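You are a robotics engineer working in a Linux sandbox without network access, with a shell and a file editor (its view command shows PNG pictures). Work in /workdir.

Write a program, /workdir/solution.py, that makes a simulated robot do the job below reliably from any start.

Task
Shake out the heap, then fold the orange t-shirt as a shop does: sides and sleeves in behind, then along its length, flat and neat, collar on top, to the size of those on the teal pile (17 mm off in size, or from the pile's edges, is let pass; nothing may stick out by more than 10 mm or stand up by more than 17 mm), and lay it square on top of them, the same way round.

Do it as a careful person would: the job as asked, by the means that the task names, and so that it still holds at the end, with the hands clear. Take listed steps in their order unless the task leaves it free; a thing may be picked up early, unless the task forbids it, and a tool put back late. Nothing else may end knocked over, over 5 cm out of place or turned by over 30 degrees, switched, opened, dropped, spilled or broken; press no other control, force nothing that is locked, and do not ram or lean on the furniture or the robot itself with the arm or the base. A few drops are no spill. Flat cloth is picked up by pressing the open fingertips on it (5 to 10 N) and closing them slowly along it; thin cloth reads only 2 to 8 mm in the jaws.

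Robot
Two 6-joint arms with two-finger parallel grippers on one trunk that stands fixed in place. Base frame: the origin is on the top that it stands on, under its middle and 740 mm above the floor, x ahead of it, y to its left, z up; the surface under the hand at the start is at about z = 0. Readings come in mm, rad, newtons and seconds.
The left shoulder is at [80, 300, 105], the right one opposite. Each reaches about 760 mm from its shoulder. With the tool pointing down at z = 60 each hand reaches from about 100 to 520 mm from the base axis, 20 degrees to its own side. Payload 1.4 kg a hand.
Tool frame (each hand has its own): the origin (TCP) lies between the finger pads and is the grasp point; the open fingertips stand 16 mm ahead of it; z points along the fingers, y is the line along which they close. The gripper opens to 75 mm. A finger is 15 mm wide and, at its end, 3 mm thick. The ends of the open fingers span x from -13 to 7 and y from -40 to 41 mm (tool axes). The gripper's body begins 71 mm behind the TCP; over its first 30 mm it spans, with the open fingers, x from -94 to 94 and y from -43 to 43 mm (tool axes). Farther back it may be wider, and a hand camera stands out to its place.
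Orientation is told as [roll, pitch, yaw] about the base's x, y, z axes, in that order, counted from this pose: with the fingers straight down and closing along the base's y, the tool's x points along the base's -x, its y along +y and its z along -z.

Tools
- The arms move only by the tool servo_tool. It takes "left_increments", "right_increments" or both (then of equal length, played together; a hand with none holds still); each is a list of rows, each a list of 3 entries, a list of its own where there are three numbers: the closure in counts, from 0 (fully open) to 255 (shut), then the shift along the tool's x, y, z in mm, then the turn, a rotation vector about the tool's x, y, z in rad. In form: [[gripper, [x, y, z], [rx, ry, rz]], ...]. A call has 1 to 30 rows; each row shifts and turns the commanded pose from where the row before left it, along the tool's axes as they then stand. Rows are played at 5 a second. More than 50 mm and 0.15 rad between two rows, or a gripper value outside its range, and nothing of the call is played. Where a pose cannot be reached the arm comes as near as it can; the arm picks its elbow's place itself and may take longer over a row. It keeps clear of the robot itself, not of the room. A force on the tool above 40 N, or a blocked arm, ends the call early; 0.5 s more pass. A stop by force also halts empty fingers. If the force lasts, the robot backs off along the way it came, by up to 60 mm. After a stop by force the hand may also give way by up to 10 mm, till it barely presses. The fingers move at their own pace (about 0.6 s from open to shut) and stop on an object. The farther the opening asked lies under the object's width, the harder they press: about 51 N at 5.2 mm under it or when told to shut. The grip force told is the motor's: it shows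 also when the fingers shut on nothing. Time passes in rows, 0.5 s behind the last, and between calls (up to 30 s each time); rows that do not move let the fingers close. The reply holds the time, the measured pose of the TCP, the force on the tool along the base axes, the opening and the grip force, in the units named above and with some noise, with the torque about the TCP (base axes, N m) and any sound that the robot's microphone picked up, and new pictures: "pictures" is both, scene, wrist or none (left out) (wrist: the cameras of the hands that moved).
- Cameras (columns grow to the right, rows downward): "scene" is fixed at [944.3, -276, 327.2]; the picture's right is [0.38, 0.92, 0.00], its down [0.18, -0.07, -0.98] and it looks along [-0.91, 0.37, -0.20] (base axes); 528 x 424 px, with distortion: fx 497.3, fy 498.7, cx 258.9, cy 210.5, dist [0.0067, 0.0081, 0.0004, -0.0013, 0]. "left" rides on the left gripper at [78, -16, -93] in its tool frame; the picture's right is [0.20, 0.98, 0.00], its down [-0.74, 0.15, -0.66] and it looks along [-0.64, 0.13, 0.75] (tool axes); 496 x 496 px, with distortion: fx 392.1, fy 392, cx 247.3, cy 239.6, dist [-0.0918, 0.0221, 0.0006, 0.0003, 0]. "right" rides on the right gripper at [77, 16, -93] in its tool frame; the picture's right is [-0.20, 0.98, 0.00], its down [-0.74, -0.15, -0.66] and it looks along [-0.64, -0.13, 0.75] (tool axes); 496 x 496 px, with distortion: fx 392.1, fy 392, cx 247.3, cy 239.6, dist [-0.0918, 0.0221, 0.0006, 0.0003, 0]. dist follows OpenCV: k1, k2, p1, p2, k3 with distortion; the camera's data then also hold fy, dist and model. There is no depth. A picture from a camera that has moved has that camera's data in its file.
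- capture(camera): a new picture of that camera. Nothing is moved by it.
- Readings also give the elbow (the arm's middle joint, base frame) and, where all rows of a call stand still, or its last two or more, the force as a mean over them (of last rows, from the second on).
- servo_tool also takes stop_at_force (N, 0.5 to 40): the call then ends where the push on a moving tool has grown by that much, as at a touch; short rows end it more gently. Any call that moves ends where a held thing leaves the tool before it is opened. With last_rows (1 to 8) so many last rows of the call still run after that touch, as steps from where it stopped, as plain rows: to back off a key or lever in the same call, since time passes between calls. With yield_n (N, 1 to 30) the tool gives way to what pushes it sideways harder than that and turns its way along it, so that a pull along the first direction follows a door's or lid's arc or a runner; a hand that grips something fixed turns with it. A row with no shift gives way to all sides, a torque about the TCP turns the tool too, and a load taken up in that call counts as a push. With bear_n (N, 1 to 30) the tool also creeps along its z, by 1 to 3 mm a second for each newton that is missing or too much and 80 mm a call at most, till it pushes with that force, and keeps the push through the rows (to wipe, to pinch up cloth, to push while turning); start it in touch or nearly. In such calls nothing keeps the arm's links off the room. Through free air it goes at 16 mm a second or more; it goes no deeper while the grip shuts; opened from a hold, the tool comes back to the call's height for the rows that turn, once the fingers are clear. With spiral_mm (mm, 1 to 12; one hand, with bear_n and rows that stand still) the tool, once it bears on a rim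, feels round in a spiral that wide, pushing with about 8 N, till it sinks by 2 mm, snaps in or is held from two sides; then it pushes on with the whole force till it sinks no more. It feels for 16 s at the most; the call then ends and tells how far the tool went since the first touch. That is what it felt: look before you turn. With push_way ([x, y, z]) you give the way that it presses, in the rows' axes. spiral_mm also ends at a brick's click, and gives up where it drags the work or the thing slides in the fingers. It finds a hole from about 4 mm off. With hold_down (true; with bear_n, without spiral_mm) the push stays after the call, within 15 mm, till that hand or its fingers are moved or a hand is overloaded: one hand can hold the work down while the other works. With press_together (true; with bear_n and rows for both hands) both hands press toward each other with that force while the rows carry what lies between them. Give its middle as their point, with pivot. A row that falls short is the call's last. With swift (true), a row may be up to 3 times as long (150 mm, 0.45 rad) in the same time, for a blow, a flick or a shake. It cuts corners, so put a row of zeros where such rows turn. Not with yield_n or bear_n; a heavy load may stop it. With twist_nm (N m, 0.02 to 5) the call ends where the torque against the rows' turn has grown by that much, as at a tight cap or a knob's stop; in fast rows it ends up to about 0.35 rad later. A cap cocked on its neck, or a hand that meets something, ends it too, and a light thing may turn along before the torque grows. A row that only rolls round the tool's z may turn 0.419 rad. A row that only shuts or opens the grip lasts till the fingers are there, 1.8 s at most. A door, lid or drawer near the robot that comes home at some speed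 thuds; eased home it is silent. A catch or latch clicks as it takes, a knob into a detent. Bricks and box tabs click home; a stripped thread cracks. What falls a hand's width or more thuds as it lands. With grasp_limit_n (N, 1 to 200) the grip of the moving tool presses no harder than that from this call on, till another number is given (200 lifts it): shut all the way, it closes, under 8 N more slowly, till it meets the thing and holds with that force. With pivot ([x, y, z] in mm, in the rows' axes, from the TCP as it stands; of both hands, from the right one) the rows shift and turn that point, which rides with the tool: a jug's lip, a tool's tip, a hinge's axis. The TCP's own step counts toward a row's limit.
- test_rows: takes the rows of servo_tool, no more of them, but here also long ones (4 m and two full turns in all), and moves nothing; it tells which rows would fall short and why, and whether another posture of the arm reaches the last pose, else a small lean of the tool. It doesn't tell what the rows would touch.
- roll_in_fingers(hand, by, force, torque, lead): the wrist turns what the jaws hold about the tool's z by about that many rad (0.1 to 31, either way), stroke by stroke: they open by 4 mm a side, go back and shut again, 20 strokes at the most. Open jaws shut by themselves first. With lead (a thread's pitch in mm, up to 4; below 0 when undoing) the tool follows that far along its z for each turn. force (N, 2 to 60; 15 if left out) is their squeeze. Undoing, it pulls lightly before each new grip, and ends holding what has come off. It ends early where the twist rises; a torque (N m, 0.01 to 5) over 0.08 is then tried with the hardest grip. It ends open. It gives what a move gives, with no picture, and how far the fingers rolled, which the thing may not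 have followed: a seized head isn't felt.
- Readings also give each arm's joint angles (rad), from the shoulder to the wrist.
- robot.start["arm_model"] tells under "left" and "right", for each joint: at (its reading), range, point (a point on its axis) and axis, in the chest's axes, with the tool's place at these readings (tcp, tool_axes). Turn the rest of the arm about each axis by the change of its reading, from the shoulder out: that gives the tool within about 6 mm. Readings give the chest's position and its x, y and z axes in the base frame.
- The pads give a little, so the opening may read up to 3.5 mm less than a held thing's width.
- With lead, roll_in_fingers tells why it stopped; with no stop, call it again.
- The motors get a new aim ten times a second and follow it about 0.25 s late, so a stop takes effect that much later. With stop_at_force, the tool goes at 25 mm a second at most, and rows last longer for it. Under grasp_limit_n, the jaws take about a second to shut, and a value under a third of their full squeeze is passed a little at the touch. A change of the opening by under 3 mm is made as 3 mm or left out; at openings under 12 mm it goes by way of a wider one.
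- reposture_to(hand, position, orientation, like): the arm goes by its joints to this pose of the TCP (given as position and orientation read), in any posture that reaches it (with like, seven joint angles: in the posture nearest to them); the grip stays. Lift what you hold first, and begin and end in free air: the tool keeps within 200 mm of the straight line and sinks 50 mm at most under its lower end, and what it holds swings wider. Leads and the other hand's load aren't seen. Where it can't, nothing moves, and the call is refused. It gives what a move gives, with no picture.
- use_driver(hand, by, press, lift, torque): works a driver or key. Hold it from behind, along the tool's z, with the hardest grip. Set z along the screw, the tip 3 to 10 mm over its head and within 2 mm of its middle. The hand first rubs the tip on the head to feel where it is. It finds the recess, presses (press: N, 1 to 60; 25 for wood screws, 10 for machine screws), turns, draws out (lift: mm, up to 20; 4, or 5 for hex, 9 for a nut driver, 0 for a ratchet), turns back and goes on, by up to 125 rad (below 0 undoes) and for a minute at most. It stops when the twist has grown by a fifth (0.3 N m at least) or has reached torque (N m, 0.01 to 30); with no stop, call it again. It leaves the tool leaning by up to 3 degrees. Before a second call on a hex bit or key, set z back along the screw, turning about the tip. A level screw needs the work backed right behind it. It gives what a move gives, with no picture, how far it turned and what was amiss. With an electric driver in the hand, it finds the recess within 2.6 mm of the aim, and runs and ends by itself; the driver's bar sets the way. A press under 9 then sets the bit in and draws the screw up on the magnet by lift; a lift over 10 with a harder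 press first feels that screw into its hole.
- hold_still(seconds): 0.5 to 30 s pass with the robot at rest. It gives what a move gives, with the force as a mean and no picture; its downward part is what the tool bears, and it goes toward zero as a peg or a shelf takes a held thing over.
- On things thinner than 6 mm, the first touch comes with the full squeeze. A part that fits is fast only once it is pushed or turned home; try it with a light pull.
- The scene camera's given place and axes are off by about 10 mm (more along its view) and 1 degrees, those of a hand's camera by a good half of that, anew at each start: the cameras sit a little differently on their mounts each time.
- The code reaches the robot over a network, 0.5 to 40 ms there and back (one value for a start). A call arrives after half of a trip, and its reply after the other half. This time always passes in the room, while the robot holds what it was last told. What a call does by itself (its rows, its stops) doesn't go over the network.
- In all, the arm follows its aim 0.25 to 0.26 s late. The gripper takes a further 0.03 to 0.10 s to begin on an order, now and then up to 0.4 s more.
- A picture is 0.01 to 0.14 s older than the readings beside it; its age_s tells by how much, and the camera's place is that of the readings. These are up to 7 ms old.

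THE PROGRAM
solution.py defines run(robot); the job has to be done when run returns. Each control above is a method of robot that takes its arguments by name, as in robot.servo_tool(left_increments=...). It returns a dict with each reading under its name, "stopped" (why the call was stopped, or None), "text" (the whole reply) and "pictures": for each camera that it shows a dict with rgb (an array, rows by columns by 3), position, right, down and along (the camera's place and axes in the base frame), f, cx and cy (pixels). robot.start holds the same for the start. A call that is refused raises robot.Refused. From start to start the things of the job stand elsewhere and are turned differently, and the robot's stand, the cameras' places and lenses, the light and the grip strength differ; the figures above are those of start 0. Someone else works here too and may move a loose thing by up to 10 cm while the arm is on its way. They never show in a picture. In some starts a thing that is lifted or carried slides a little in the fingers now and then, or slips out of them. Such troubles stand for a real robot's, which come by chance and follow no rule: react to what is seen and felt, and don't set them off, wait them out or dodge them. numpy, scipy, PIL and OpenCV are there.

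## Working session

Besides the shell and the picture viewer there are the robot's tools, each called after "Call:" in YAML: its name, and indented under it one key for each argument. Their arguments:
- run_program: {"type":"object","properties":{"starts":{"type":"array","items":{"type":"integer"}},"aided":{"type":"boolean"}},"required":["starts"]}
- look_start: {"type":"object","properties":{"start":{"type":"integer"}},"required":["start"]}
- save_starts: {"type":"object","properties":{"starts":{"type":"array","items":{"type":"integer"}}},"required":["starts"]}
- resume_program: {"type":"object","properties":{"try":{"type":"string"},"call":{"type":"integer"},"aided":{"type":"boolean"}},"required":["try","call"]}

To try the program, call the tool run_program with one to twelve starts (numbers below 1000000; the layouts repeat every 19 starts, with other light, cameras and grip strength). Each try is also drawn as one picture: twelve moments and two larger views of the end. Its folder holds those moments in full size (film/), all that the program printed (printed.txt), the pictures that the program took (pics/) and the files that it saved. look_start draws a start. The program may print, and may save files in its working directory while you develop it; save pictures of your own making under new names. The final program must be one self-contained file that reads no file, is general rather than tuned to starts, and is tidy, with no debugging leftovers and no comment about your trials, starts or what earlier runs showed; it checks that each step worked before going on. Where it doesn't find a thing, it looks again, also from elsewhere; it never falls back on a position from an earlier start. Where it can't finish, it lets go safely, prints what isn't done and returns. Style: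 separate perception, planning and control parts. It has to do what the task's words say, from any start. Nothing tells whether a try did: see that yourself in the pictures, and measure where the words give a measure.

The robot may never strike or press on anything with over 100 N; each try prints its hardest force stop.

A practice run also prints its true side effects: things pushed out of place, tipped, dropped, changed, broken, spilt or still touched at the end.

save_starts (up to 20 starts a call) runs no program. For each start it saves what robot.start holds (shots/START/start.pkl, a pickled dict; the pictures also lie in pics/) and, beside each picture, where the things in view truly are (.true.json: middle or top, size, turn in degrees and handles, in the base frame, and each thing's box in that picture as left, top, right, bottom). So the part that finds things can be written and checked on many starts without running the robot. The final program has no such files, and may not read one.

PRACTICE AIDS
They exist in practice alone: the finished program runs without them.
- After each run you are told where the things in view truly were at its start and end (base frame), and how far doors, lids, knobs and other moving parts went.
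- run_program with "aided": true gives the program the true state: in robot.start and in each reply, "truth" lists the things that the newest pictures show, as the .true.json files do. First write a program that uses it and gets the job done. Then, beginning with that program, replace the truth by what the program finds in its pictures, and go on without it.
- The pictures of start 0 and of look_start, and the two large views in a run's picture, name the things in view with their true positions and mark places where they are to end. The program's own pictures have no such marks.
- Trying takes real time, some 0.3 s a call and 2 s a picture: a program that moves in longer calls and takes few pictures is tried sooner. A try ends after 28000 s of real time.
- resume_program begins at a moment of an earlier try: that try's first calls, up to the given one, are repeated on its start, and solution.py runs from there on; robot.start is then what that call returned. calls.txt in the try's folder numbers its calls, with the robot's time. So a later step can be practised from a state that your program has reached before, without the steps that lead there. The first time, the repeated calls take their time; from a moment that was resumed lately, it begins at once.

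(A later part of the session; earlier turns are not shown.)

```bash
cd /workdir && cat src/b4_room.py src/c_control.py
```

```text
# ---------------------------------------------------------------- planning: where the cloth should lie

class Room:
    """Finds places for the cloth: on the table, clear of the robot and the pile, and handy for the arms."""
    PLATE = np.array([[-40, -98], [40, -98], [40, 0], [40, 98], [-40, 98]])
    OVERHANG, CLEAR = 30.0, 8.0

    def __init__(self, arms, shirt):
        self.postures = Postures(arms, body_gap=30.0)
        pole = Postures.POLE[0, :2] + 45 * heading(np.linspace(-1.5, 1.5, 7)).T
        self.robot = np.vstack([pole] + [arm.foot + self.PLATE for arm in arms.values()])
        self.table = self.taken = np.vstack([self.robot, shirt.world(OUTLINE)])

    def set_pile(self, pile):
        """The table is known to reach all round the robot, the pile and the shirt's first place."""
        corners = pile.frame.world(pile.outline * 1.08)
        self.taken = np.vstack([self.robot, *np.linspace(corners, np.roll(corners, 1, 0), 6)])
        self.table = cv2.convexHull(np.float32(np.vstack([self.table, corners])))[:, 0].astype(float)
        self.postures.obstacles = pile_as_balls(pile)

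    def holds(self, frame, outline, clear=CLEAR):
        if nearest_edge(frame.world(outline), self.table)[0].max() > self.OVERHANG:
            return False
        return all(cv2.pointPolygonTest(np.float32(outline), point, True) < -clear
                   for point in frame.local(self.taken).tolist())

    def best_place(self, frame, outline, angles, shifts, strains, limit):
        """The frame in which the greatest of the strains and the way there are least; None if all pass the limit."""
        corners, middle = frame.world(outline), (outline.min(0) + outline.max(0)) / 2
        places = [Frame(frame.world(middle) + shift, frame.angle + angle).at(-middle)
                  for *shift, angle in itertools.product(shifts, shifts, angles)]
        efforts = np.array([0.15 * np.linalg.norm(place.world(outline) - corners, axis=1).mean() for place in places])
        best, lowest = None, np.inf
        for k in np.argsort(efforts):
            bound = min(limit, lowest - efforts[k] - 3)
            if bound <= 0:
                break
            if self.holds(places[k], outline) and self.holds(frame.toward(places[k], 2)[1], outline, -20.0):
                strain = worst_strain(strains, self.postures, places[k], bound)
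                if strain < bound:
                    best, lowest = places[k], strain + efforts[k]
        return best


def side_strain(side):
    """A strain tells how much more a move costs, with the cloth in some frame, than where it is easy."""
    return lambda postures, shirt, limit: SideFold(side).plan(postures, shirt, limit + SideFold.EASY)[0] - SideFold.EASY


def collar_strain(length, width, middle=0.0):
    def strain(postures, frame, limit):
        outline = CollarFold(Piece(frame.at([middle, 0]), length, width)).outline()
        return postures.search(outline, {}, limit + CollarFold.EASY)[0] - CollarFold.EASY
    return strain


def carry_strain(packet, pile, toes):
    def strain(postures, frame, limit):
        outline = Carry(postures.arms, replace(packet, frame=frame), pile, toes).outline()
        return postures.search(outline, {}, limit + Carry.EASY)[0] - Carry.EASY
    return strain


def tolerant(strain, angle):
    """The strain that is left if the cloth ends up turned by this much either way."""
    def either_way(postures, frame, limit):
        first = strain(postures, frame.at([0, 0], angle), limit)
        return first if first >= limit else max(first, strain(postures, frame.at([0, 0], -angle), limit))
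    return either_way


def worst_strain(strains, postures, frame, limit):
    worst = 0.0
    for strain in strains:
        if worst < limit:
            worst = max(worst, strain(postures, frame, limit))
    return worst


def plan_slide(postures, piece, end, z):
    """How a piece is best taken to another frame: pulled by two hands, or else by one that leads it."""
    start, inner = piece.frame, np.array([piece.length, piece.width]) / 2 - 40
    way = start.toward(end, 2)[1].axes @ (end.origin - start.origin)
    options = []
    if piece.length < 300:                  # the fingers stand on its two ridges, not in the groove between them
        options += [(20 * abs(lag - 0.2), {hand: (np.zeros(2), np.pi / 2 - lag * np.sign(end.angle - start.angle))})
                    for hand in HANDS for lag in (0.0, 0.2, 0.45)]
    else:
        points = [inner * (u, v) for u in (-0.8, -0.3, 0.3, 1) for v in ((-1, 1) if piece.width > 250 else (0,))]
        for pair in itertools.permutations(points, 2):
            if np.linalg.norm(pair[0] - pair[1]) > 200:
                pulled = cv2.convexHull(np.float32([*pair, *(point - 10 * way for point in pair)]))
                pushed = [min(0, cv2.pointPolygonTest(pulled, corner, True)) for corner in piece.outline.tolist()]
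                options += [(0.2 * np.linalg.norm(pushed), dict(zip(HANDS, zip(pair, (line, line)))))
                            for line in (0.0, np.pi / 2)]
        moment = (end.angle - start.angle) * (piece.length ** 2 + piece.width ** 2) / 12
        for point in itertools.product(*np.linspace(-inner, inner, 9).T):
            astray = abs(point[0] * way[1] - point[1] * way[0] - moment) - 0.4 * way @ point
            options += [(170 + 0.5 * astray / max(np.linalg.norm(way), 1.0), {hand: (np.array(point), 0.0)})
                        for hand in HANDS]
    best, lowest = None, np.inf
    for penalty, presses in sorted(options, key=lambda option: option[0]):
        if penalty < lowest:
            slide = Slide(start, end, presses, z)
            cost = postures.search(slide.outline(), {}, 40.0)[0]
            if cost < 40 and cost + penalty < lowest:
                best, lowest = slide, cost + penalty
    return best


# ---------------------------------------------------------------- control

def other_hand(hand):
    return HANDS[hand == HANDS[0]]


def closure(opening):
    return int(np.clip(round(255 * (1 - opening / FULL_OPEN)), 0, 255))


class Driver:
    """Moves the arms along paths given in true coordinates, and keeps what they report.

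    A path is a list of (joint readings, opening in mm), one for each row.
    """
    ROW_MM, ROW_RAD = 48.0, 0.145

    def __init__(self, robot):
        self.robot, self.reply = robot, robot.start
        chest = np.array(self.reply["chest position"])
        self.arms = {hand: Arm(self.reply["arm_model"][hand], chest) for hand in HANDS}
        self.postures, self.aim, self.told = Postures(self.arms), {}, {}
        self.opening = {hand: FULL_OPEN for hand in HANDS}
        for hand in HANDS:
            self.take_up(hand)

    def joints(self, hand):
        return np.array(self.reply[hand + "_joint angles"])[Arm.JOINTS]

    def pose(self, hand):
        return self.arms[hand].true_pose(self.joints(hand))

    def aimed(self, hand):
        return self.arms[hand].true_pose(self.aim[hand])

    def width(self, hand):
        return self.reply[hand + "_gripper_width"]

    def take_up(self, hand):
        """Count the next rows from where the hand stands."""
        self.aim[hand] = self.joints(hand)
        self.told[hand] = self.arms[hand].chain(self.aim[hand])[:2]

    def rows_between(self, hand, first, second, pace=1.0):
        (p0, r0), (p1, r1) = (self.arms[hand].chain(q)[:2] for q in (first, second))
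        return max(np.linalg.norm(p1 - p0) / self.ROW_MM, np.linalg.norm(turn_between(r0, r1)) / self.ROW_RAD) / pace

    def play(self, paths, pictures="none", swift=False, **options):
        """Play the hands' paths together. Returns whether they were played to the end as asked."""
        count = max(len(path) for path in paths.values())
        paths = {hand: path + path[-1:] * (count - len(path)) for hand, path in paths.items()}
        last, steps = {hand: self.aim[hand] for hand in paths}, []
        for k in range(count):
            for parts in itertools.count(1):
                cuts = {hand: np.linspace(last[hand], path[k][0], parts + 1) for hand, path in paths.items()}
                if all(self.rows_between(hand, *pair, 3 if swift else 1) <= 1
                       for hand, cut in cuts.items() for pair in zip(cut, cut[1:])):
                    break
            steps += [{hand: (cuts[hand][part + 1], path[k][1]) for hand, path in paths.items()} for part in range(parts)]
            last = {hand: path[k][0] for hand, path in paths.items()}
        if swift:
            options["swift"] = True
        for first in range(0, len(steps), 30):
            rows = {hand + "_increments": [self.row(hand, *step[hand]) for step in steps[first:first + 30]]
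                    for hand in paths}
            self.reply = self.robot.servo_tool(pictures=pictures if first + 30 >= len(steps) else "none",
                                               **rows, **options)
            short = [hand for hand in paths if hand + " hand out of reach" in self.reply["text"]]
            if short or self.reply["stopped"]:
                for hand in paths if self.reply["stopped"] else short:
                    self.take_up(hand)
                return False
        return True

    def row(self, hand, q, opening):
        (p0, r0), (p1, r1) = self.told[hand], self.arms[hand].chain(q)[:2]
        self.told[hand], self.aim[hand], self.opening[hand] = (p1, r1), q, opening
        return [closure(opening), (r0.T @ (p1 - p0)).tolist(), (r0.T @ turn_between(r0, r1)).tolist()]

    def travel(self, ends, openings=None, lowest=75.0):
        """Take empty hands through free air to these readings."""
        routes, _ = self.postures.transit(ends, self.aim, lowest)
        count = len(next(iter(routes.values())))
        paths, last = {hand: [] for hand in ends}, dict(self.aim)
        for k in range(count):
            rows = int(max(self.rows_between(hand, last[hand], routes[hand][k], 2) for hand in ends)) + 1
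            for hand in ends:
                opening = (openings or self.opening)[hand]
                paths[hand] += [(q, opening) for q in np.linspace(last[hand], routes[hand][k], rows + 1)[1:]]
                last[hand] = routes[hand][k]
        return self.play({hand: path + path[-1:] for hand, path in paths.items()}, swift=True)

    def follow(self, courses, pictures="none", **options):
        """Take the hands along lists of goals."""
        paths, miss, _ = self.postures.follow(courses, self.aim)
        return self.play(paths, pictures, **options) and miss < 8

    def straight(self, hand, tip, rows, opening=None):
        """Goals along a straight line, with the tool as it stands."""
        start, tool = self.aimed(hand)
        wishes = [(TOOL_Y, tool[:, 1], 100), (TOOL_Z, tool[:, 2], 30)]
        return [Goal(place, wishes, self.opening[hand] if opening is None else opening)
                for place in np.linspace(start, tip, rows + 1)[1:]]

    def still(self, hand, rows=1, opening=None):
        return [(self.aim[hand], self.opening[hand] if opening is None else opening)] * rows


class Eyes:
    """Aims the hand cameras and takes views."""
    WRISTS = (1.44, 1.2, 1.9), (1.44, 1.94, -1.9)               # rolled either way, the camera looks down
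    ASLANT = (1.44, 0.85, 1.9), (1.2, 1.2, 1.9), (1.44, 1.55, 1.9)
    FREE_RAY = np.array([0.0, -0.25, 1.0])                      # the middle of what the fingers leave free
    PARK = np.array([-0.45, -0.15, 1.6, 1.4, 1.57, 0.0])
    HEIGHT = 410.0

    def __init__(self, driver):
        self.driver, self.mount, self.fingers = driver, {}, {}
        for hand in HANDS:
            place, axes = View(driver.reply["pictures"][hand]).given
            tcp, tool = driver.told[hand]
            self.mount[hand] = tool.T @ (place - tcp) - TIP, tool.T @ axes

    def posture_for(self, hand, target, wrist):
        """Joint readings, with the wrist's as given, from which the hand's camera looks down on the target."""
        arm, (place, axes) = self.driver.arms[hand], self.mount[hand]

        def misfit(q):
            tip, tool = arm.true_pose(np.r_[q, wrist])
            eye, ray = tip + tool @ place, tool @ axes @ self.FREE_RAY
            hit = eye[:2] - ray[:2] * eye[2] / min(ray[2], -0.2)
            return np.r_[hit - target, 2 * (eye[2] - self.HEIGHT), 3000 * (q[1] - np.clip(q[1], -0.42, 0.45))]

        q = np.array([bearing(target - arm.foot) * arm.axes[0, 2] - 0.35 * np.sign(wrist[2]), -0.2, 1.5])
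        for _ in range(12):
            residual, jacobian = slopes(misfit, q)
            q = q - np.clip(np.linalg.lstsq(jacobian, residual, rcond=None)[0], -0.25, 0.25)
        return self.driver.postures.cleared(hand, np.r_[q, wrist])

    def park(self, *hands):
        away = [hand for hand in hands if np.abs(self.driver.aim[hand] - self.PARK).max() > 0.05]
        if away:
            self.driver.travel({hand: self.PARK for hand in away}, dict.fromkeys(away, FULL_OPEN))

    def look_from(self, postures):
        """Move the given hands to these joint readings and, once they are at rest, take their cameras' views."""
        driver = self.driver
        driver.travel(postures, dict.fromkeys(postures, FULL_OPEN))
        driver.play({hand: driver.still(hand, 1, FULL_OPEN) for hand in postures}, "wrist")
        return [self.view(hand) for hand in postures]

    def view(self, hand):
        driver = self.driver
        view = View(driver.reply["pictures"][hand], driver.arms[hand], driver.joints(hand))
        if hand in self.fingers:
            view.labels[self.fingers[hand]] = HIDDEN
        for other in HANDS:
            tcp, _, points, _ = driver.arms[other].chain(driver.joints(other))
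            foot = lifted(points[0], 0)
            view.hide_links([foot, *points[1:3]] if other == hand else [foot, *points[1:], tcp])
        return view

    def look_at(self, hand, target, wrist=WRISTS[0]):
        self.park(other_hand(hand))
        return self.look_from({hand: self.posture_for(hand, np.asarray(target), wrist)})[0]

    def handiest(self, point):
        return min(HANDS, key=lambda hand: abs(np.linalg.norm(point - self.driver.arms[hand].foot) - 390))

    def look_over(self, points):
        """Views of these points, each by the hand that sees it best; the hand that is out begins."""
        order = sorted(HANDS, key=lambda hand: -np.abs(self.driver.aim[hand] - self.PARK).max())
        return [self.look_at(hand, point) for hand in order for point in points if self.handiest(point) == hand]

    def fill_in(self, views, outline):
        """These views, and others of what they leave hidden of an outline on the table."""
        points = np.linspace(outline, np.roll(outline, 1, 0), 12).reshape(1, -1, 2)
        points = np.dstack([points, np.full(points.shape[:2], CLOTH_Z)])
        for wrist in (self.WRISTS[1], self.ASLANT[0]):
            hidden = points[np.all([view.sample(view.labels, points) == HIDDEN for view in views], 0), :2]
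            if len(hidden):
                target = np.median(hidden, 0)
                views = views + [self.look_at(self.handiest(target), target, wrist)]
        return views

    def look_round(self, middle):
        """Views of a folded shirt from three sides, and one from over its far end."""
        hand = self.handiest(middle)
        away = unit(middle - self.driver.arms[hand].foot)
        return ([self.look_at(hand, middle + 15 * away, wrist) for wrist in self.ASLANT]
                + [self.look_at(hand, middle + 120 * away)])

    def sweep(self):
        """Views of all the table within reach."""
        def swung(angle):
            return np.r_[angle, -0.2, 1.45, self.WRISTS[0]]

        self.park(*HANDS)
        views = [view for angle in (-0.9, -0.35, 0.1) for view in self.look_from(dict.fromkeys(HANDS, swung(angle)))]
        for hand in HANDS:
            self.driver.travel({other_hand(hand): swung(-0.6)})
            views += self.look_from({hand: swung(0.6)})
        return views

    def study(self, hand, points):
        """Views of these points from many postures, high and low, from which the arm's errors show."""
        arm, views = self.driver.arms[hand], []
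        reach = np.linalg.norm(points - arm.foot, axis=1)
        for wrist in self.WRISTS:
            views += [self.look_at(hand, points[k], wrist) for k in np.argsort(reach * -wrist[2]) if 230 < reach[k] < 700]
        for k in {np.abs(reach - distance).argmin() for distance in (230, 400, 520)}:
            out = unit(points[k] - arm.foot)
            tip = arm.foot + out * np.clip(reach[k] - 40, 220, 500)
            goal = Goal(lifted(tip, 130), [(TOOL_Y, cross(UP, lifted(out, 0)), 50), (TOOL_Z, unit(lifted(0.42 * out, -1)), 50)])
            q, miss, _ = self.driver.postures.solve({hand: goal}, {hand: arm.seed(tip, 0.0)}, stay=1.0)
            if miss < 2 and reach[k] < 640:
                self.park(other_hand(hand))
                views += self.look_from(q)
        return views

    def learn_fingers(self, views):
        """Blank each hand's own fingers in its views from now on. Returns where their tips show."""
        tips = {}
        for hand in HANDS:
            own = [view for view in views if view.arm is self.driver.arms[hand]]
            mask, tips[hand] = find_fingers(own)
            self.fingers[hand] = grown(mask, 3)
            for view in own:
                view.labels[self.fingers[hand]] = HIDDEN
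        return tips
```

```bash
cd /workdir && cat src/e_skills.py src/x_dev.py dev/e31.py dev/e32.py dev/q8.py dev/q13.py dev/r.sh dev/v.py
```

```text
class Hands:
    """What the hands do to cloth: pinch, scoop, let go, pat and slide."""
    FEASIBLE = 110.0

    def __init__(self, driver, eyes):
        self.driver, self.eyes, self.postures = driver, eyes, driver.postures
        self.flipped, self.bias = (), {}

    def paths(self, courses, start=None):
        """Joint paths along goals, with the fingers' order and the corrections found for this move."""
        fitted = {hand: [(goal.flipped() if hand in self.flipped else goal).shifted(self.bias[hand]) for goal in course]
                  for hand, course in courses.items()}
        return self.postures.follow(fitted, start or self.driver.aim)[0]

    def move(self, courses, push=0.0):
        """Follow goals, pressing down with so many newtons. Returns whether that ran to its end."""
        arms = self.driver.arms
        return self.driver.play({hand: [(arms[hand].pressing(q, push), opening) for q, opening in path]
                                 for hand, path in self.paths(courses).items()})

    def glide(self, first, second, steps):
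        return self.move(goals_of({hand: first[hand].toward(second[hand], steps) + [second[hand]] for hand in first}))

    def correct(self, goals, axes=(1, 1, 0)):
        """Aim the next moves off by most of what the hands now miss these goals by."""
        for hand, goal in goals.items():
            self.bias[hand] = self.bias[hand] + 0.7 * np.clip(goal.tip - self.driver.pose(hand)[0], -12, 12) * axes

    def prepare(self, outline, height=70.0):
        """Choose the postures for a move and park the idle hand. Returns the readings above its beginning."""
        self.eyes.park(*(hand for hand in HANDS if hand not in outline))
        cost, q, self.flipped = self.postures.search(outline, self.driver.aim)
        if cost > self.FEASIBLE:
            raise Trouble("the arms cannot reach")
        self.bias = {hand: np.zeros(3) for hand in HANDS}
        rising = {hand: [course[0].shifted(z * UP) for z in (height / 2, height)] for hand, course in outline.items()}
        return {hand: path[-1][0] for hand, path in self.paths(rising, {**self.driver.aim, **q}).items()}

    def begin(self, outline, height=70.0):
        """Bring the hands to hover over the beginning of a move."""
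        first = {hand: course[0] for hand, course in outline.items()}
        lowest = height + min(goal.tip[2] for goal in first.values())
        if not self.driver.travel(self.prepare(outline, height), {hand: goal.opening for hand, goal in first.items()}, lowest):
            raise Trouble("the way was blocked")

    def descend(self, goals, last=14.0):
        """Come down to just over these goals, and take out what the hands miss them by."""
        arrived = self.move({hand: [goal.shifted(z * UP) for z in (45, 30, last, last)] for hand, goal in goals.items()})
        self.correct(goals)
        return arrived

    def holding(self, thinnest, thickest=np.inf, hands=HANDS):
        return all(thinnest < self.driver.width(hand) < thickest for hand in hands)

    def pinch(self, hand, grip):
        """Press the open fingertips on the cloth and close them slowly. Returns where the inner one landed."""
        self.descend({hand: grip(1.0)})
        self.move({hand: [grip(1.0)]})
        self.move({hand: [grip(1.0)] * 2}, 7.0)
        outward = unit(grip(1.0).tip - grip(0.0).tip)
        landed = self.driver.pose(hand)[0] - outward * self.driver.width(hand) / 2
        self.move({hand: [grip(share).shifted(-8 * outward) for share in (*np.linspace(1, 0, 7)[1:], 0)]}, 7.0)
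        return landed[:2]

    def nip(self, fold):
        """Stand the outer fingers on the table beside the cloth's edges, close them over those, and lift a little."""
        shut = {hand: replace(jaws.moved(-6), opening=0.0) for hand, jaws in fold.open.items()}
        return (self.descend({hand: jaws.goal() for hand, jaws in fold.open.items()})
                and self.move(goals_of({hand: [jaws.moved(0, 6), jaws, jaws] for hand, jaws in fold.open.items()}), 0.5)
                and self.move(goals_of({hand: jaws.toward(shut[hand], 6) + [shut[hand]]
                                        for hand, jaws in fold.open.items()}), 1.0)
                and self.glide(shut, fold.held, 3))

    def scoop(self, carry):
        """Slide the lower fingers under the packet's sides, close the upper ones down on it, and lift a little."""
        def course(poses):
            return goals_of({hand: [pose[hand] for pose in poses] for hand in HANDS})

        deepest = carry.BITE + carry.DEEPER         # the cloth's edge gives way at first, before it rides up
        going_in = [carry.scooping(depth) for depth in (-carry.gap, *np.linspace(-carry.gap, deepest, 10), deepest,
                                                        *np.linspace(deepest, carry.BITE, 3))]
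        closing = [carry.scooping(carry.BITE, 0, share) for share in (*np.linspace(1, 0, 8)[1:], 0)]
        return (self.descend({hand: jaws.goal() for hand, jaws in going_in[0].items()}, 10.0)
                and self.move(course(going_in), carry.PUSH) and self.move(course(closing), 2.0)
                and self.glide(carry.scooping(carry.BITE, 3, 0), carry.held, 4))

    def slip_out(self, poses, out=45.0, rise=6.0):
        """Open the upper fingers and draw the lower ones out from under the cloth's sides."""
        courses = {}
        for hand, jaws in poses.items():
            wide = replace(jaws.opened(26.0), care=1.0)
            away = replace(wide, u=wide.u - out * np.sin(wide.toe + wide.skew), v=wide.v + out * np.cos(wide.toe + wide.skew),
                           z=wide.z + rise)
            courses[hand] = jaws.toward(wide, 2) + [wide] + wide.toward(away, 6) + away.toward(away.moved(5, 70), 2)
        self.move(goals_of(courses))

    def let_go(self, hand, way):
        """Open a pinch and draw the fingers back out of the cloth."""
        driver = self.driver
        driver.play({hand: driver.still(hand, 2, 34.0)})
        back = driver.aimed(hand)[0] + lifted(30 * way, 15)
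        driver.follow({hand: driver.straight(hand, back, 4) + driver.straight(hand, back + 50 * UP, 1)})

    def pat(self, points, z, height, force=6.0):
        """Press the cloth flat at these points, with the hand that reaches them best."""
        driver, options = self.driver, []
        for hand in HANDS:
            arm, stands, total = driver.arms[hand], [], 0.0
            for point in points:
                goal = Goal(lifted(point, z), [(TOOL_Y, cross(UP, lifted(unit(point - arm.foot), 0)), 60), (TOOL_Z, -UP, 20)])
                q, miss, cost = self.postures.solve({hand: goal}, {hand: arm.seed(point, 0.0)}, stay=1.0)
                total += min(10 * miss + cost, 100)
                if 10 * miss + cost < 40:
                    stands.append((goal.tip, q[hand]))
            options.append((total, hand, stands))
        _, hand, stands = min(options, key=lambda option: option[0])
        arm, path = driver.arms[hand], []
        for tip, low in stands:
            tool = arm.true_pose(low)[1]
            wishes = [(TOOL_Y, tool[:, 1], 60), (TOOL_Z, tool[:, 2], 20)]
            near, middle, top = (self.postures.solve({hand: Goal(tip + up * UP, wishes)}, {hand: low})[0][hand]
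                                 for up in (6, 0.45 * height, height))
            press = arm.pressing(low, force)
            path += [(q, 20.0) for q in (top, top, middle, near, press, press, middle, top)]
        self.eyes.park(other_hand(hand))
        if path and driver.travel({hand: path[0][0]}, {hand: 20.0}, z + height + 25):
            driver.play({hand: path})

    def slide(self, slide, force):
        """Press on the cloth and take it along over the table."""
        self.begin(slide.outline())
        steps = int(max(np.linalg.norm(slide.end.origin - slide.start.origin) / 12,
                        abs(slide.end.angle - slide.start.angle) * slide.radius / 12)) + 2
        courses = slide.courses(steps)
        if (self.descend({hand: course[0] for hand, course in courses.items()}, 25.0)
                and self.move({hand: [course[0].shifted(8 * UP)] for hand, course in courses.items()})):
            self.move({hand: course[:1] + course + course[-1:] for hand, course in courses.items()}, force)
        self.rise(*courses)

    def rise(self, *hands, opening=None):
        """Stop pressing and go straight up."""
        driver = self.driver
        tips = {hand: driver.pose(hand)[0] for hand in hands}
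        driver.follow({hand: [goal for up in (5, 12, 35, 75) for goal in driver.straight(hand, tip + up * UP, 1, opening)]
                       for hand, tip in tips.items()})

    def put_down(self):
        """Lower what the hands may hold, open them and go clear."""
        driver = self.driver
        tips = {hand: driver.aimed(hand)[0] for hand in HANDS if driver.opening[hand] < 5}
        if tips:
            driver.follow({hand: driver.straight(hand, lifted(tip, min(tip[2], PILE_TOP + 25)), 8) for hand, tip in tips.items()})
            driver.play({hand: driver.still(hand, 3, 30.0) for hand in tips})
            driver.follow({hand: driver.straight(hand, driver.aimed(hand)[0] - 45 * driver.aimed(hand)[1][:, 2], 5) for hand in tips})
            self.rise(*tips)
        self.eyes.park(*HANDS)


# ================================================================ DEV OVERLAY
import pickle, time, os, sys, re, traceback
np.set_printoptions(precision=1, suppress=True, linewidth=200)
T0 = time.time()
LOG = open('log.txt', 'w')
START = int(re.findall(r'start(\d+)', os.getcwd())[-1]) if 'start' in os.getcwd() else -1
NCALL, PICS, JOB = [0], set(), [None]
def say(*a):
    print(*a, file=LOG, flush=True)
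def things(reply, name='orange'):
    t = reply.get('truth') or []
    t = t['things'] if isinstance(t, dict) else t
    return [x for x in t if name in x['name']]
def fmt(f):
    if isinstance(f, Piece): return fmt(f.frame) + ' %.0fx%.0f' % (f.length, f.width)
    return '(%.0f,%.0f,%.2f)' % (*f.origin, f.angle) if isinstance(f, Frame) else str(f)
def callers(n=5):
    f, out = sys._getframe(2), []
    while f and len(out) < n:
        if f.f_code.co_name not in ('wrapped', '<listcomp>', '<lambda>', 'play'): out.append(f.f_code.co_name)
        f = f.f_back
    return out
_play = Driver.play
def play(self, paths, pictures='none', *a, **k):
    who = callers()
    if pictures == 'none' and who[0] not in ('travel','look_from') and PICS & set(who[:4]): pictures = 'both'
    ok = _play(self, paths, pictures, *a, **k)
    r = self.reply
    for h in paths:
        p, R = self.pose(h); c, _ = self.aimed(h)
        say(f"  [{NCALL[0]}] {'<'.join(who[:3]):28s} t={r['clock']:.1f} real={time.time()-T0:.0f} {h[0]} aim{c} off{p-c} z{np.round(R[:,2]*100).astype(int)} F{np.array(r[h+'_wrist_force'])} e={self.joints(h)[2]:.2f} w={r[h+'_gripper_width']}", '' if ok else 'FAIL %s %s' % (r['stopped'], [x for x in r['text'].split('\n') if 'reach' in x]))
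    teal = [np.array(x['centre'][:2]) for x in things(r, 'teal') if x['centre'][2] > 20]
    if teal:
        if 'teal' in LAST and np.linalg.norm(teal[0] - LAST['teal']) > 1.5: say('R   TEAL MOVED', NCALL[0], '<'.join(who[:3]), teal[0] - LAST['teal'])
        LAST['teal'] = teal[0]
    if not ok: say('R FAIL', NCALL[0], '<'.join(who[:3]), r['stopped'], [x for x in r['text'].split('\n') if 'reach' in x])
    return ok
Driver.play = play
class Counted:
    def __init__(s, r): s.r = r; s.start = r.start; s.Refused = r.Refused
    def __getattr__(s, n):
        def f(*a, **k):
            NCALL[0] += 1
            return getattr(s.r, n)(*a, **k)
        return f
def tell(frame, tag):
    for x in things(JOB[0].driver.reply):
        say('R  ', tag, 'own', np.c_[frame.local(np.array(x['own_corners'])), np.array(x['own_corners'])[:, 2]].round().astype(int).tolist(), 'neck', frame.local(x['neck']).round(), 'top', x['top_z'], 'open', x['lies_open'])
def draw(views, frame, name, z=8, ur=(-60, 500), vr=(-300, 300), us=(0, 217, 434)):
    t = TopView(views, frame, ur, vr, z, 1.0); im = t.rgb.copy()
    for v in (-94.5, 94.5): im[::6, int(v - vr[0])] = (0, 0, 255)
    for u in us: im[int(u - ur[0]), ::6] = (0, 0, 255)
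    cv2.imwrite(name + '.png', im[..., ::-1])
def draw_piece(views, frame, name, z): draw(views, frame, name, z, (-180, 180), (-170, 170), (-114.5, 114.5))
def after(owner, name, fn):
    old = owner[name] if isinstance(owner, dict) else getattr(owner, name)
    def wrapped(*a, **k):
        r = old(*a, **k); fn(r, *a, **k); return r
    owner.__setitem__(name, wrapped) if isinstance(owner, dict) else setattr(owner, name, wrapped)
G = globals(); LAST = {}
def W(): return [JOB[0].driver.width(h) for h in HANDS]
def keep(name, views):
    pickle.dump([(v.rgb, v.labels, v.lens, v.distortion, v.camera()) for v in views], open(name + '.pkl', 'wb'))
def _shirt(r, job):
    say('R shirt', NCALL[0], fmt(job.shirt), job.folded, [tuple(e) for e in side_edges(cloth_points(r, job.shirt, 6), job.shirt, (20, 60, 120, 200, 280, 350, 420)).astype(int).tolist()] if job.folded else '')
    draw(r, job.shirt, 'v%03d_shirt' % NCALL[0], 5); tell(job.shirt, 'shirt')
def _packet(r, job):
    say('R packet', NCALL[0], fmt(job.packet)); draw_piece(LAST['pts'], job.packet.frame, 'v%03d_packet' % NCALL[0], 15); tell(job.packet.frame, 'packet')
def _pile(r, views, frame):
    say('R pile', NCALL[0], fmt(r), [(r.frame.local(x['centre']).round().tolist(), round(float(np.degrees(wrap(np.radians(x['yaw'] - 90) - r.frame.angle))), 1)) for x in things(JOB[0].driver.reply, 'teal')] if r else '')
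    if r: draw_piece(views, r.frame, 'v_pile', 36); keep('pile', views)
def extent(p, name):
    rows = [p[np.abs(p[:, 0] - u) < 4, 1] for u in (-85, -60, -30, 0, 40, 85)]; cols = [p[np.abs(p[:, 1] - v) < 4, 0] for v in (-70, 0, 70)]
    c, s, a = cv2.minAreaRect(np.float32(p)); a = (a + 45) % 90 - 45
    say('R', name, 'box u', p[:, 0].min(), p[:, 0].max(), 'v', p[:, 1].min(), p[:, 1].max(), 'rect', np.round(c), np.round(sorted(s)), round(a, 1), 'sides', [(int(r.min()), int(r.max())) for r in rows if len(r)], 'ends', [(int(r.min()), int(r.max())) for r in cols if len(r)])
def _foot(r, views, frame, label, *a):
    if label == ORANGE and len(r):
        extent(r, 'FINAL'); draw_piece(views, frame, 'v%03d_final' % NCALL[0], 60); tell(frame, 'final'); keep('final', views)
after(Job, 'find_shirt', _shirt); after(Job, 'find_packet', _packet); after(G, 'fit_pile', _pile); after(G, 'footprint', _foot)
def _height(r, views, frame, zs):
    col = np.zeros((260, 230), np.uint8)
    for u, v, z in r: col[int(u + 130):int(u + 132), int(v + 115):int(v + 117)] = np.clip((z - zs[0] - 3) / 45 * 255, 1, 255)
    im = cv2.applyColorMap(col, cv2.COLORMAP_TURBO); im[col == 0] = 0
    cv2.imwrite('h%03d.png' % NCALL[0], np.vstack([TopView(views, frame, (-130, 130), (-115, 115), zs[0] + 22, 1.0).rgb[..., ::-1], im])); keep('h%03d' % NCALL[0], views)
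    say('R   height', NCALL[0], len(r), len(r) and np.percentile(r[:, 2], [5, 50, 95, 99.5, 100]), peaks(r, 0, 24)[:3].round().astype(int).tolist(), 'true', [x['top_z'] for x in things(JOB[0].driver.reply)])
after(G, 'height_map', _height)
after(G, 'cloth_points', lambda r, views, *a: LAST.update(pts=views))
after(Job, 'find_strip', lambda r, job: say('R strip', fmt(r)))
after(G, 'match_outline', lambda r, *a: say('   match', fmt(r[0]), round(r[1], 2), round(r[2], 2)))
after(G, 'find_part', lambda r, v, shirt, *a, **k: say('R   sleeve', shirt.local(r[0].world(a[0])) - a[0], round(r[0].angle - shirt.angle, 2), round(r[1], 2)))
after(G, 'calibrate', lambda r, *a: say('R calibrated', fmt(r[0]), round(r[1], 2)))
after(G, 'plan_slide', lambda r, p, piece, end, z: say('R slide', NCALL[0], fmt(piece.frame), '->', fmt(end), r and {h: (p.round().tolist(), round(l, 1)) for h, (p, l) in r.presses.items()}))
after(Hands, 'pinch', lambda r, *a: say('R   pinch', NCALL[0], W())); after(Hands, 'nip', lambda r, *a: say('R   nip', NCALL[0], r, W()))
after(Hands, 'scoop', lambda r, h, c: say('R   scoop', NCALL[0], r, W(), JOB[0].toes))
after(Hands, 'prepare', lambda r, h, o, *a: say('R   plan', callers()[1:3], round(h.postures.search(o, h.driver.aim)[0]), h.flipped))
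_survey = Job.survey
def survey(job):
    f = f'/workdir/cache/{START}.pkl'
    if not os.path.exists(f):
        _survey(job); pickle.dump((job.driver.robot.start, {h: job.driver.arms[h].errors for h in HANDS}, (job.shirt.origin, job.shirt.angle), job.eyes.fingers), open(f, 'wb')); return
    _, e, sh, job.eyes.fingers = pickle.load(open(f, 'rb'))
    for h in HANDS: job.driver.arms[h].errors = e[h]
    job.shirt = Frame(*sh); job.room = Room(job.driver.arms, job.shirt); job.eyes.park(*HANDS)
    exec(open('/workdir/dev/layouts.py').read().split('if __name__')[0], LAST); p = LAST['L'][START % 19][1]
    job.find_pile(Frame(np.array(p['centre'][:2]), np.radians(p['yaw'] - 90)))
Job.survey = survey
def state(job): return dict(start=job.driver.robot.start, errors={h: job.driver.arms[h].errors for h in HANDS}, fingers=job.eyes.fingers, shirt=(job.shirt.origin, job.shirt.angle), folded=list(job.folded), table=job.room.table, toes=job.toes, **{k: v and (v.frame.origin, v.frame.angle, v.length, v.width) for k, v in (('pile', job.pile), ('packet', job.packet))})
HOOKS, RESUME, STOP = {}, None, 99
def run(robot):
    r, first = Counted(robot), 0
    if robot.start['clock'] > 0:
        s = pickle.load(open(f'/workdir/runs/{RESUME[0]}/state{RESUME[1]}.pkl', 'rb')); first = RESUME[1]; r.start = s['start']
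    job = JOB[0] = Job(r); d = job.driver
    if first:
        d.reply = robot.start; job.eyes.fingers = s['fingers']; job.shirt = Frame(*s['shirt']); job.folded = s['folded']; job.toes = s['toes']
        for h in HANDS: d.arms[h].errors = s['errors'][h]; d.take_up(h); d.opening[h] = d.width(h)
        job.pile, job.packet = (v and Piece(Frame(v[0], v[1]), v[2], v[3]) for v in (s['pile'], s['packet']))
        job.room = Room(d.arms, job.shirt); job.room.table = s['table']; job.room.set_pile(job.pile); d.postures.obstacles = pile_as_balls(job.pile)
    HOOKS.get('init', lambda j: 0)(job)
    for k, (name, step) in list(enumerate(job.steps()))[first:STOP]:
        if k: pickle.dump(state(job), open(f'state{k}.pkl', 'wb'))
        say('R == step', k, name, 'at call', NCALL[0], 't', round(d.reply['clock']), 'real', round(time.time() - T0))
        try:
            step(); HOOKS.get(k, lambda j: 0)(job)
        except Exception as e:
            say('R TROUBLE', repr(e), '' if isinstance(e, Trouble) else traceback.format_exc()); print('TROUBLE', repr(e)); job.hands.put_down(); return

PICS |= {'let_go', 'lay_on_pile', 'scoop'}

PICS |= {'scoop'}
ARCH = {'A': (185., 2., 1.0), 'B': (120., 2., 2.), 'C': (85., 2.5, 2.5)}
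SCOOP = {0: (1.5, 16.), 1: (0.5, 16.), 2: (2.5, 4.)}
a, s = {0: ('A', 0), 12: ('B', 0), 7: ('C', 0), 1: ('B', 0), 4: ('A', 1), 15: ('B', 1), 19: ('C', 1), 8: ('A', 2), 9: ('B', 2), 21: ('C', 2), 24: ('A', 0), 3: ('C', 0)}[START]
CollarFold.HEIGHT, CollarFold.FIRST, CollarFold.POWER = ARCH[a]; Carry.PUSH, Carry.DEEPER = SCOOP[s]
say('R variant', ARCH[a], SCOOP[s])
_move = Hands.move
def move(self, courses, push=0.0):
    if callers()[0] != 'fold_in_half': return _move(self, courses, push)
    paths = self.paths(courses)
    return all(self.driver.play({h: p[k:k + 4] for h, p in paths.items()}, 'scene') for k in range(0, 32, 4))
if START in (0, 12, 7): Hands.move = move
exec(open('/workdir/dev/q1.py').read().split("if __name__")[0]); exec(open('/workdir/dev/layouts.py').read().split("if __name__")[0])
import time,sys
def world(k):
    arms,sh=arms_of(k); p=L[k%19][1]; pile=Piece(Frame(np.array(p['centre'][:2]),wrap(np.radians(p['yaw']-90))),215.,177.)
    room=Room(arms,sh); room.set_pile(pile); return arms,sh,pile,room
if __name__=='__main__':
  for k in (3,16,18):
    arms,sh,pile,room=world(k); P=room.postures
    print(k,sh,[a.foot for a in arms.values()], room.table.round().tolist())
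    for side in (-1,1): print(side,[(h,round(P.search({h:SideFold(side).outline(sh)},{},300)[0],1)) for h in HANDS], sh.world(SideFold(side).inner))
    print('holds',room.holds(sh,OUTLINE), sh.world(OUTLINE).round().tolist())
    t=time.time(); r=room.best_place(sh,OUTLINE,np.linspace(-.3,.3,7),np.arange(-160,161,20),[side_strain(s) for s in (-1,1)],60.); print(r,time.time()-t, r and [side_strain(s)(P,r,100) for s in (-1,1)])
exec(open('/workdir/dev/q10.py').read().split("if __name__=='__main__':\n  for k,fr")[0])
rng=np.random.default_rng(0); out=[]; t=time.time()
for k,fr in ((24,(284,10,.02)),(0,(295,10,-.22)),(3,(360,-280,.1)),(18,(354,-227,.42))):
    arms,sh,pile,room=world(k); P=Postures(arms); P.obstacles=room.postures.obstacles
    print(k,[round(min(999,P.search(CollarFold(Piece(Frame(np.array(fr[:2])+rng.normal(0,6,2),fr[2]+rng.normal(0,.03)),434.,170.)).outline(),{})[0])) for _ in range(25)])
for k,fr,toes in ((0,(397,38,-.6),(.8,0)),(12,(399,54,-.6),(.8,0)),(9,(421,9,.04),(.2,.4)),(4,(400,0,-.6),(.8,-.4))):
    arms,sh,pile,room=world(k); P=Postures(arms); P.obstacles=room.postures.obstacles
    print(k,[round(min(999,P.search(Carry(arms,Piece(Frame(np.array(fr[:2])+rng.normal(0,6,2),fr[2]+rng.normal(0,.05)),224.,180.),pile,dict(zip(HANDS,toes))).outline(),{})[0])) for _ in range(25)])
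print(time.time()-t)
#!/bin/bash
# usage: dev/r.sh RUN [pattern to drop]
for d in /workdir/runs/$1_start*; do echo "=== $d"; grep ^R $d/log.txt | grep -vE "== step|${2:-zzzz}" | sed 's/np.float64//g; s/^R //' | cut -c1-260; done; date
import sys,glob
from PIL import Image,ImageDraw
# per run: last strip, first packet, last packet, final
runs=[d for a in sys.argv[1:] for d in sorted(glob.glob(f'/workdir/runs/{a}*'))]
H=330; W=Image.new('RGB',(4*340-60,H*len(runs)))
for r,d in enumerate(runs):
    sh=sorted(glob.glob(d+'/v*_shirt.png')); pk=sorted(glob.glob(d+'/v*_packet.png')); fi=sorted(glob.glob(d+'/v*_final.png'))
    x=0
    for k,f in enumerate([sh[-1:] ,pk[:1],pk[-1:],fi[-1:]]):
        w=280 if k==0 else 340
        if f:
            im=Image.open(f[0]).convert('RGB')
            im=im.crop((150,20,450,520)).resize((198,H),Image.LANCZOS) if k==0 else im.crop((20,35,320,325)).resize((340,H),Image.LANCZOS)
            ImageDraw.Draw(im).text((3,3),d.split('/')[-1]+' '+f[0].split('/')[-1][:4],fill=(255,255,0)); W.paste(im,(x,r*H))
        x+=200 if k==0 else 340
W=W.crop((0,0,1220,W.height))
if len(runs)>4:
    h=H*((len(runs)+1)//2); V=Image.new('RGB',(2440,h)); V.paste(W.crop((0,0,1220,h)),(0,0)); V.paste(W.crop((0,h,1220,2*h)),(1220,0)); W=V.resize((1952,int(h*.8)),Image.LANCZOS)
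W.save('/workdir/tmp.png')
```

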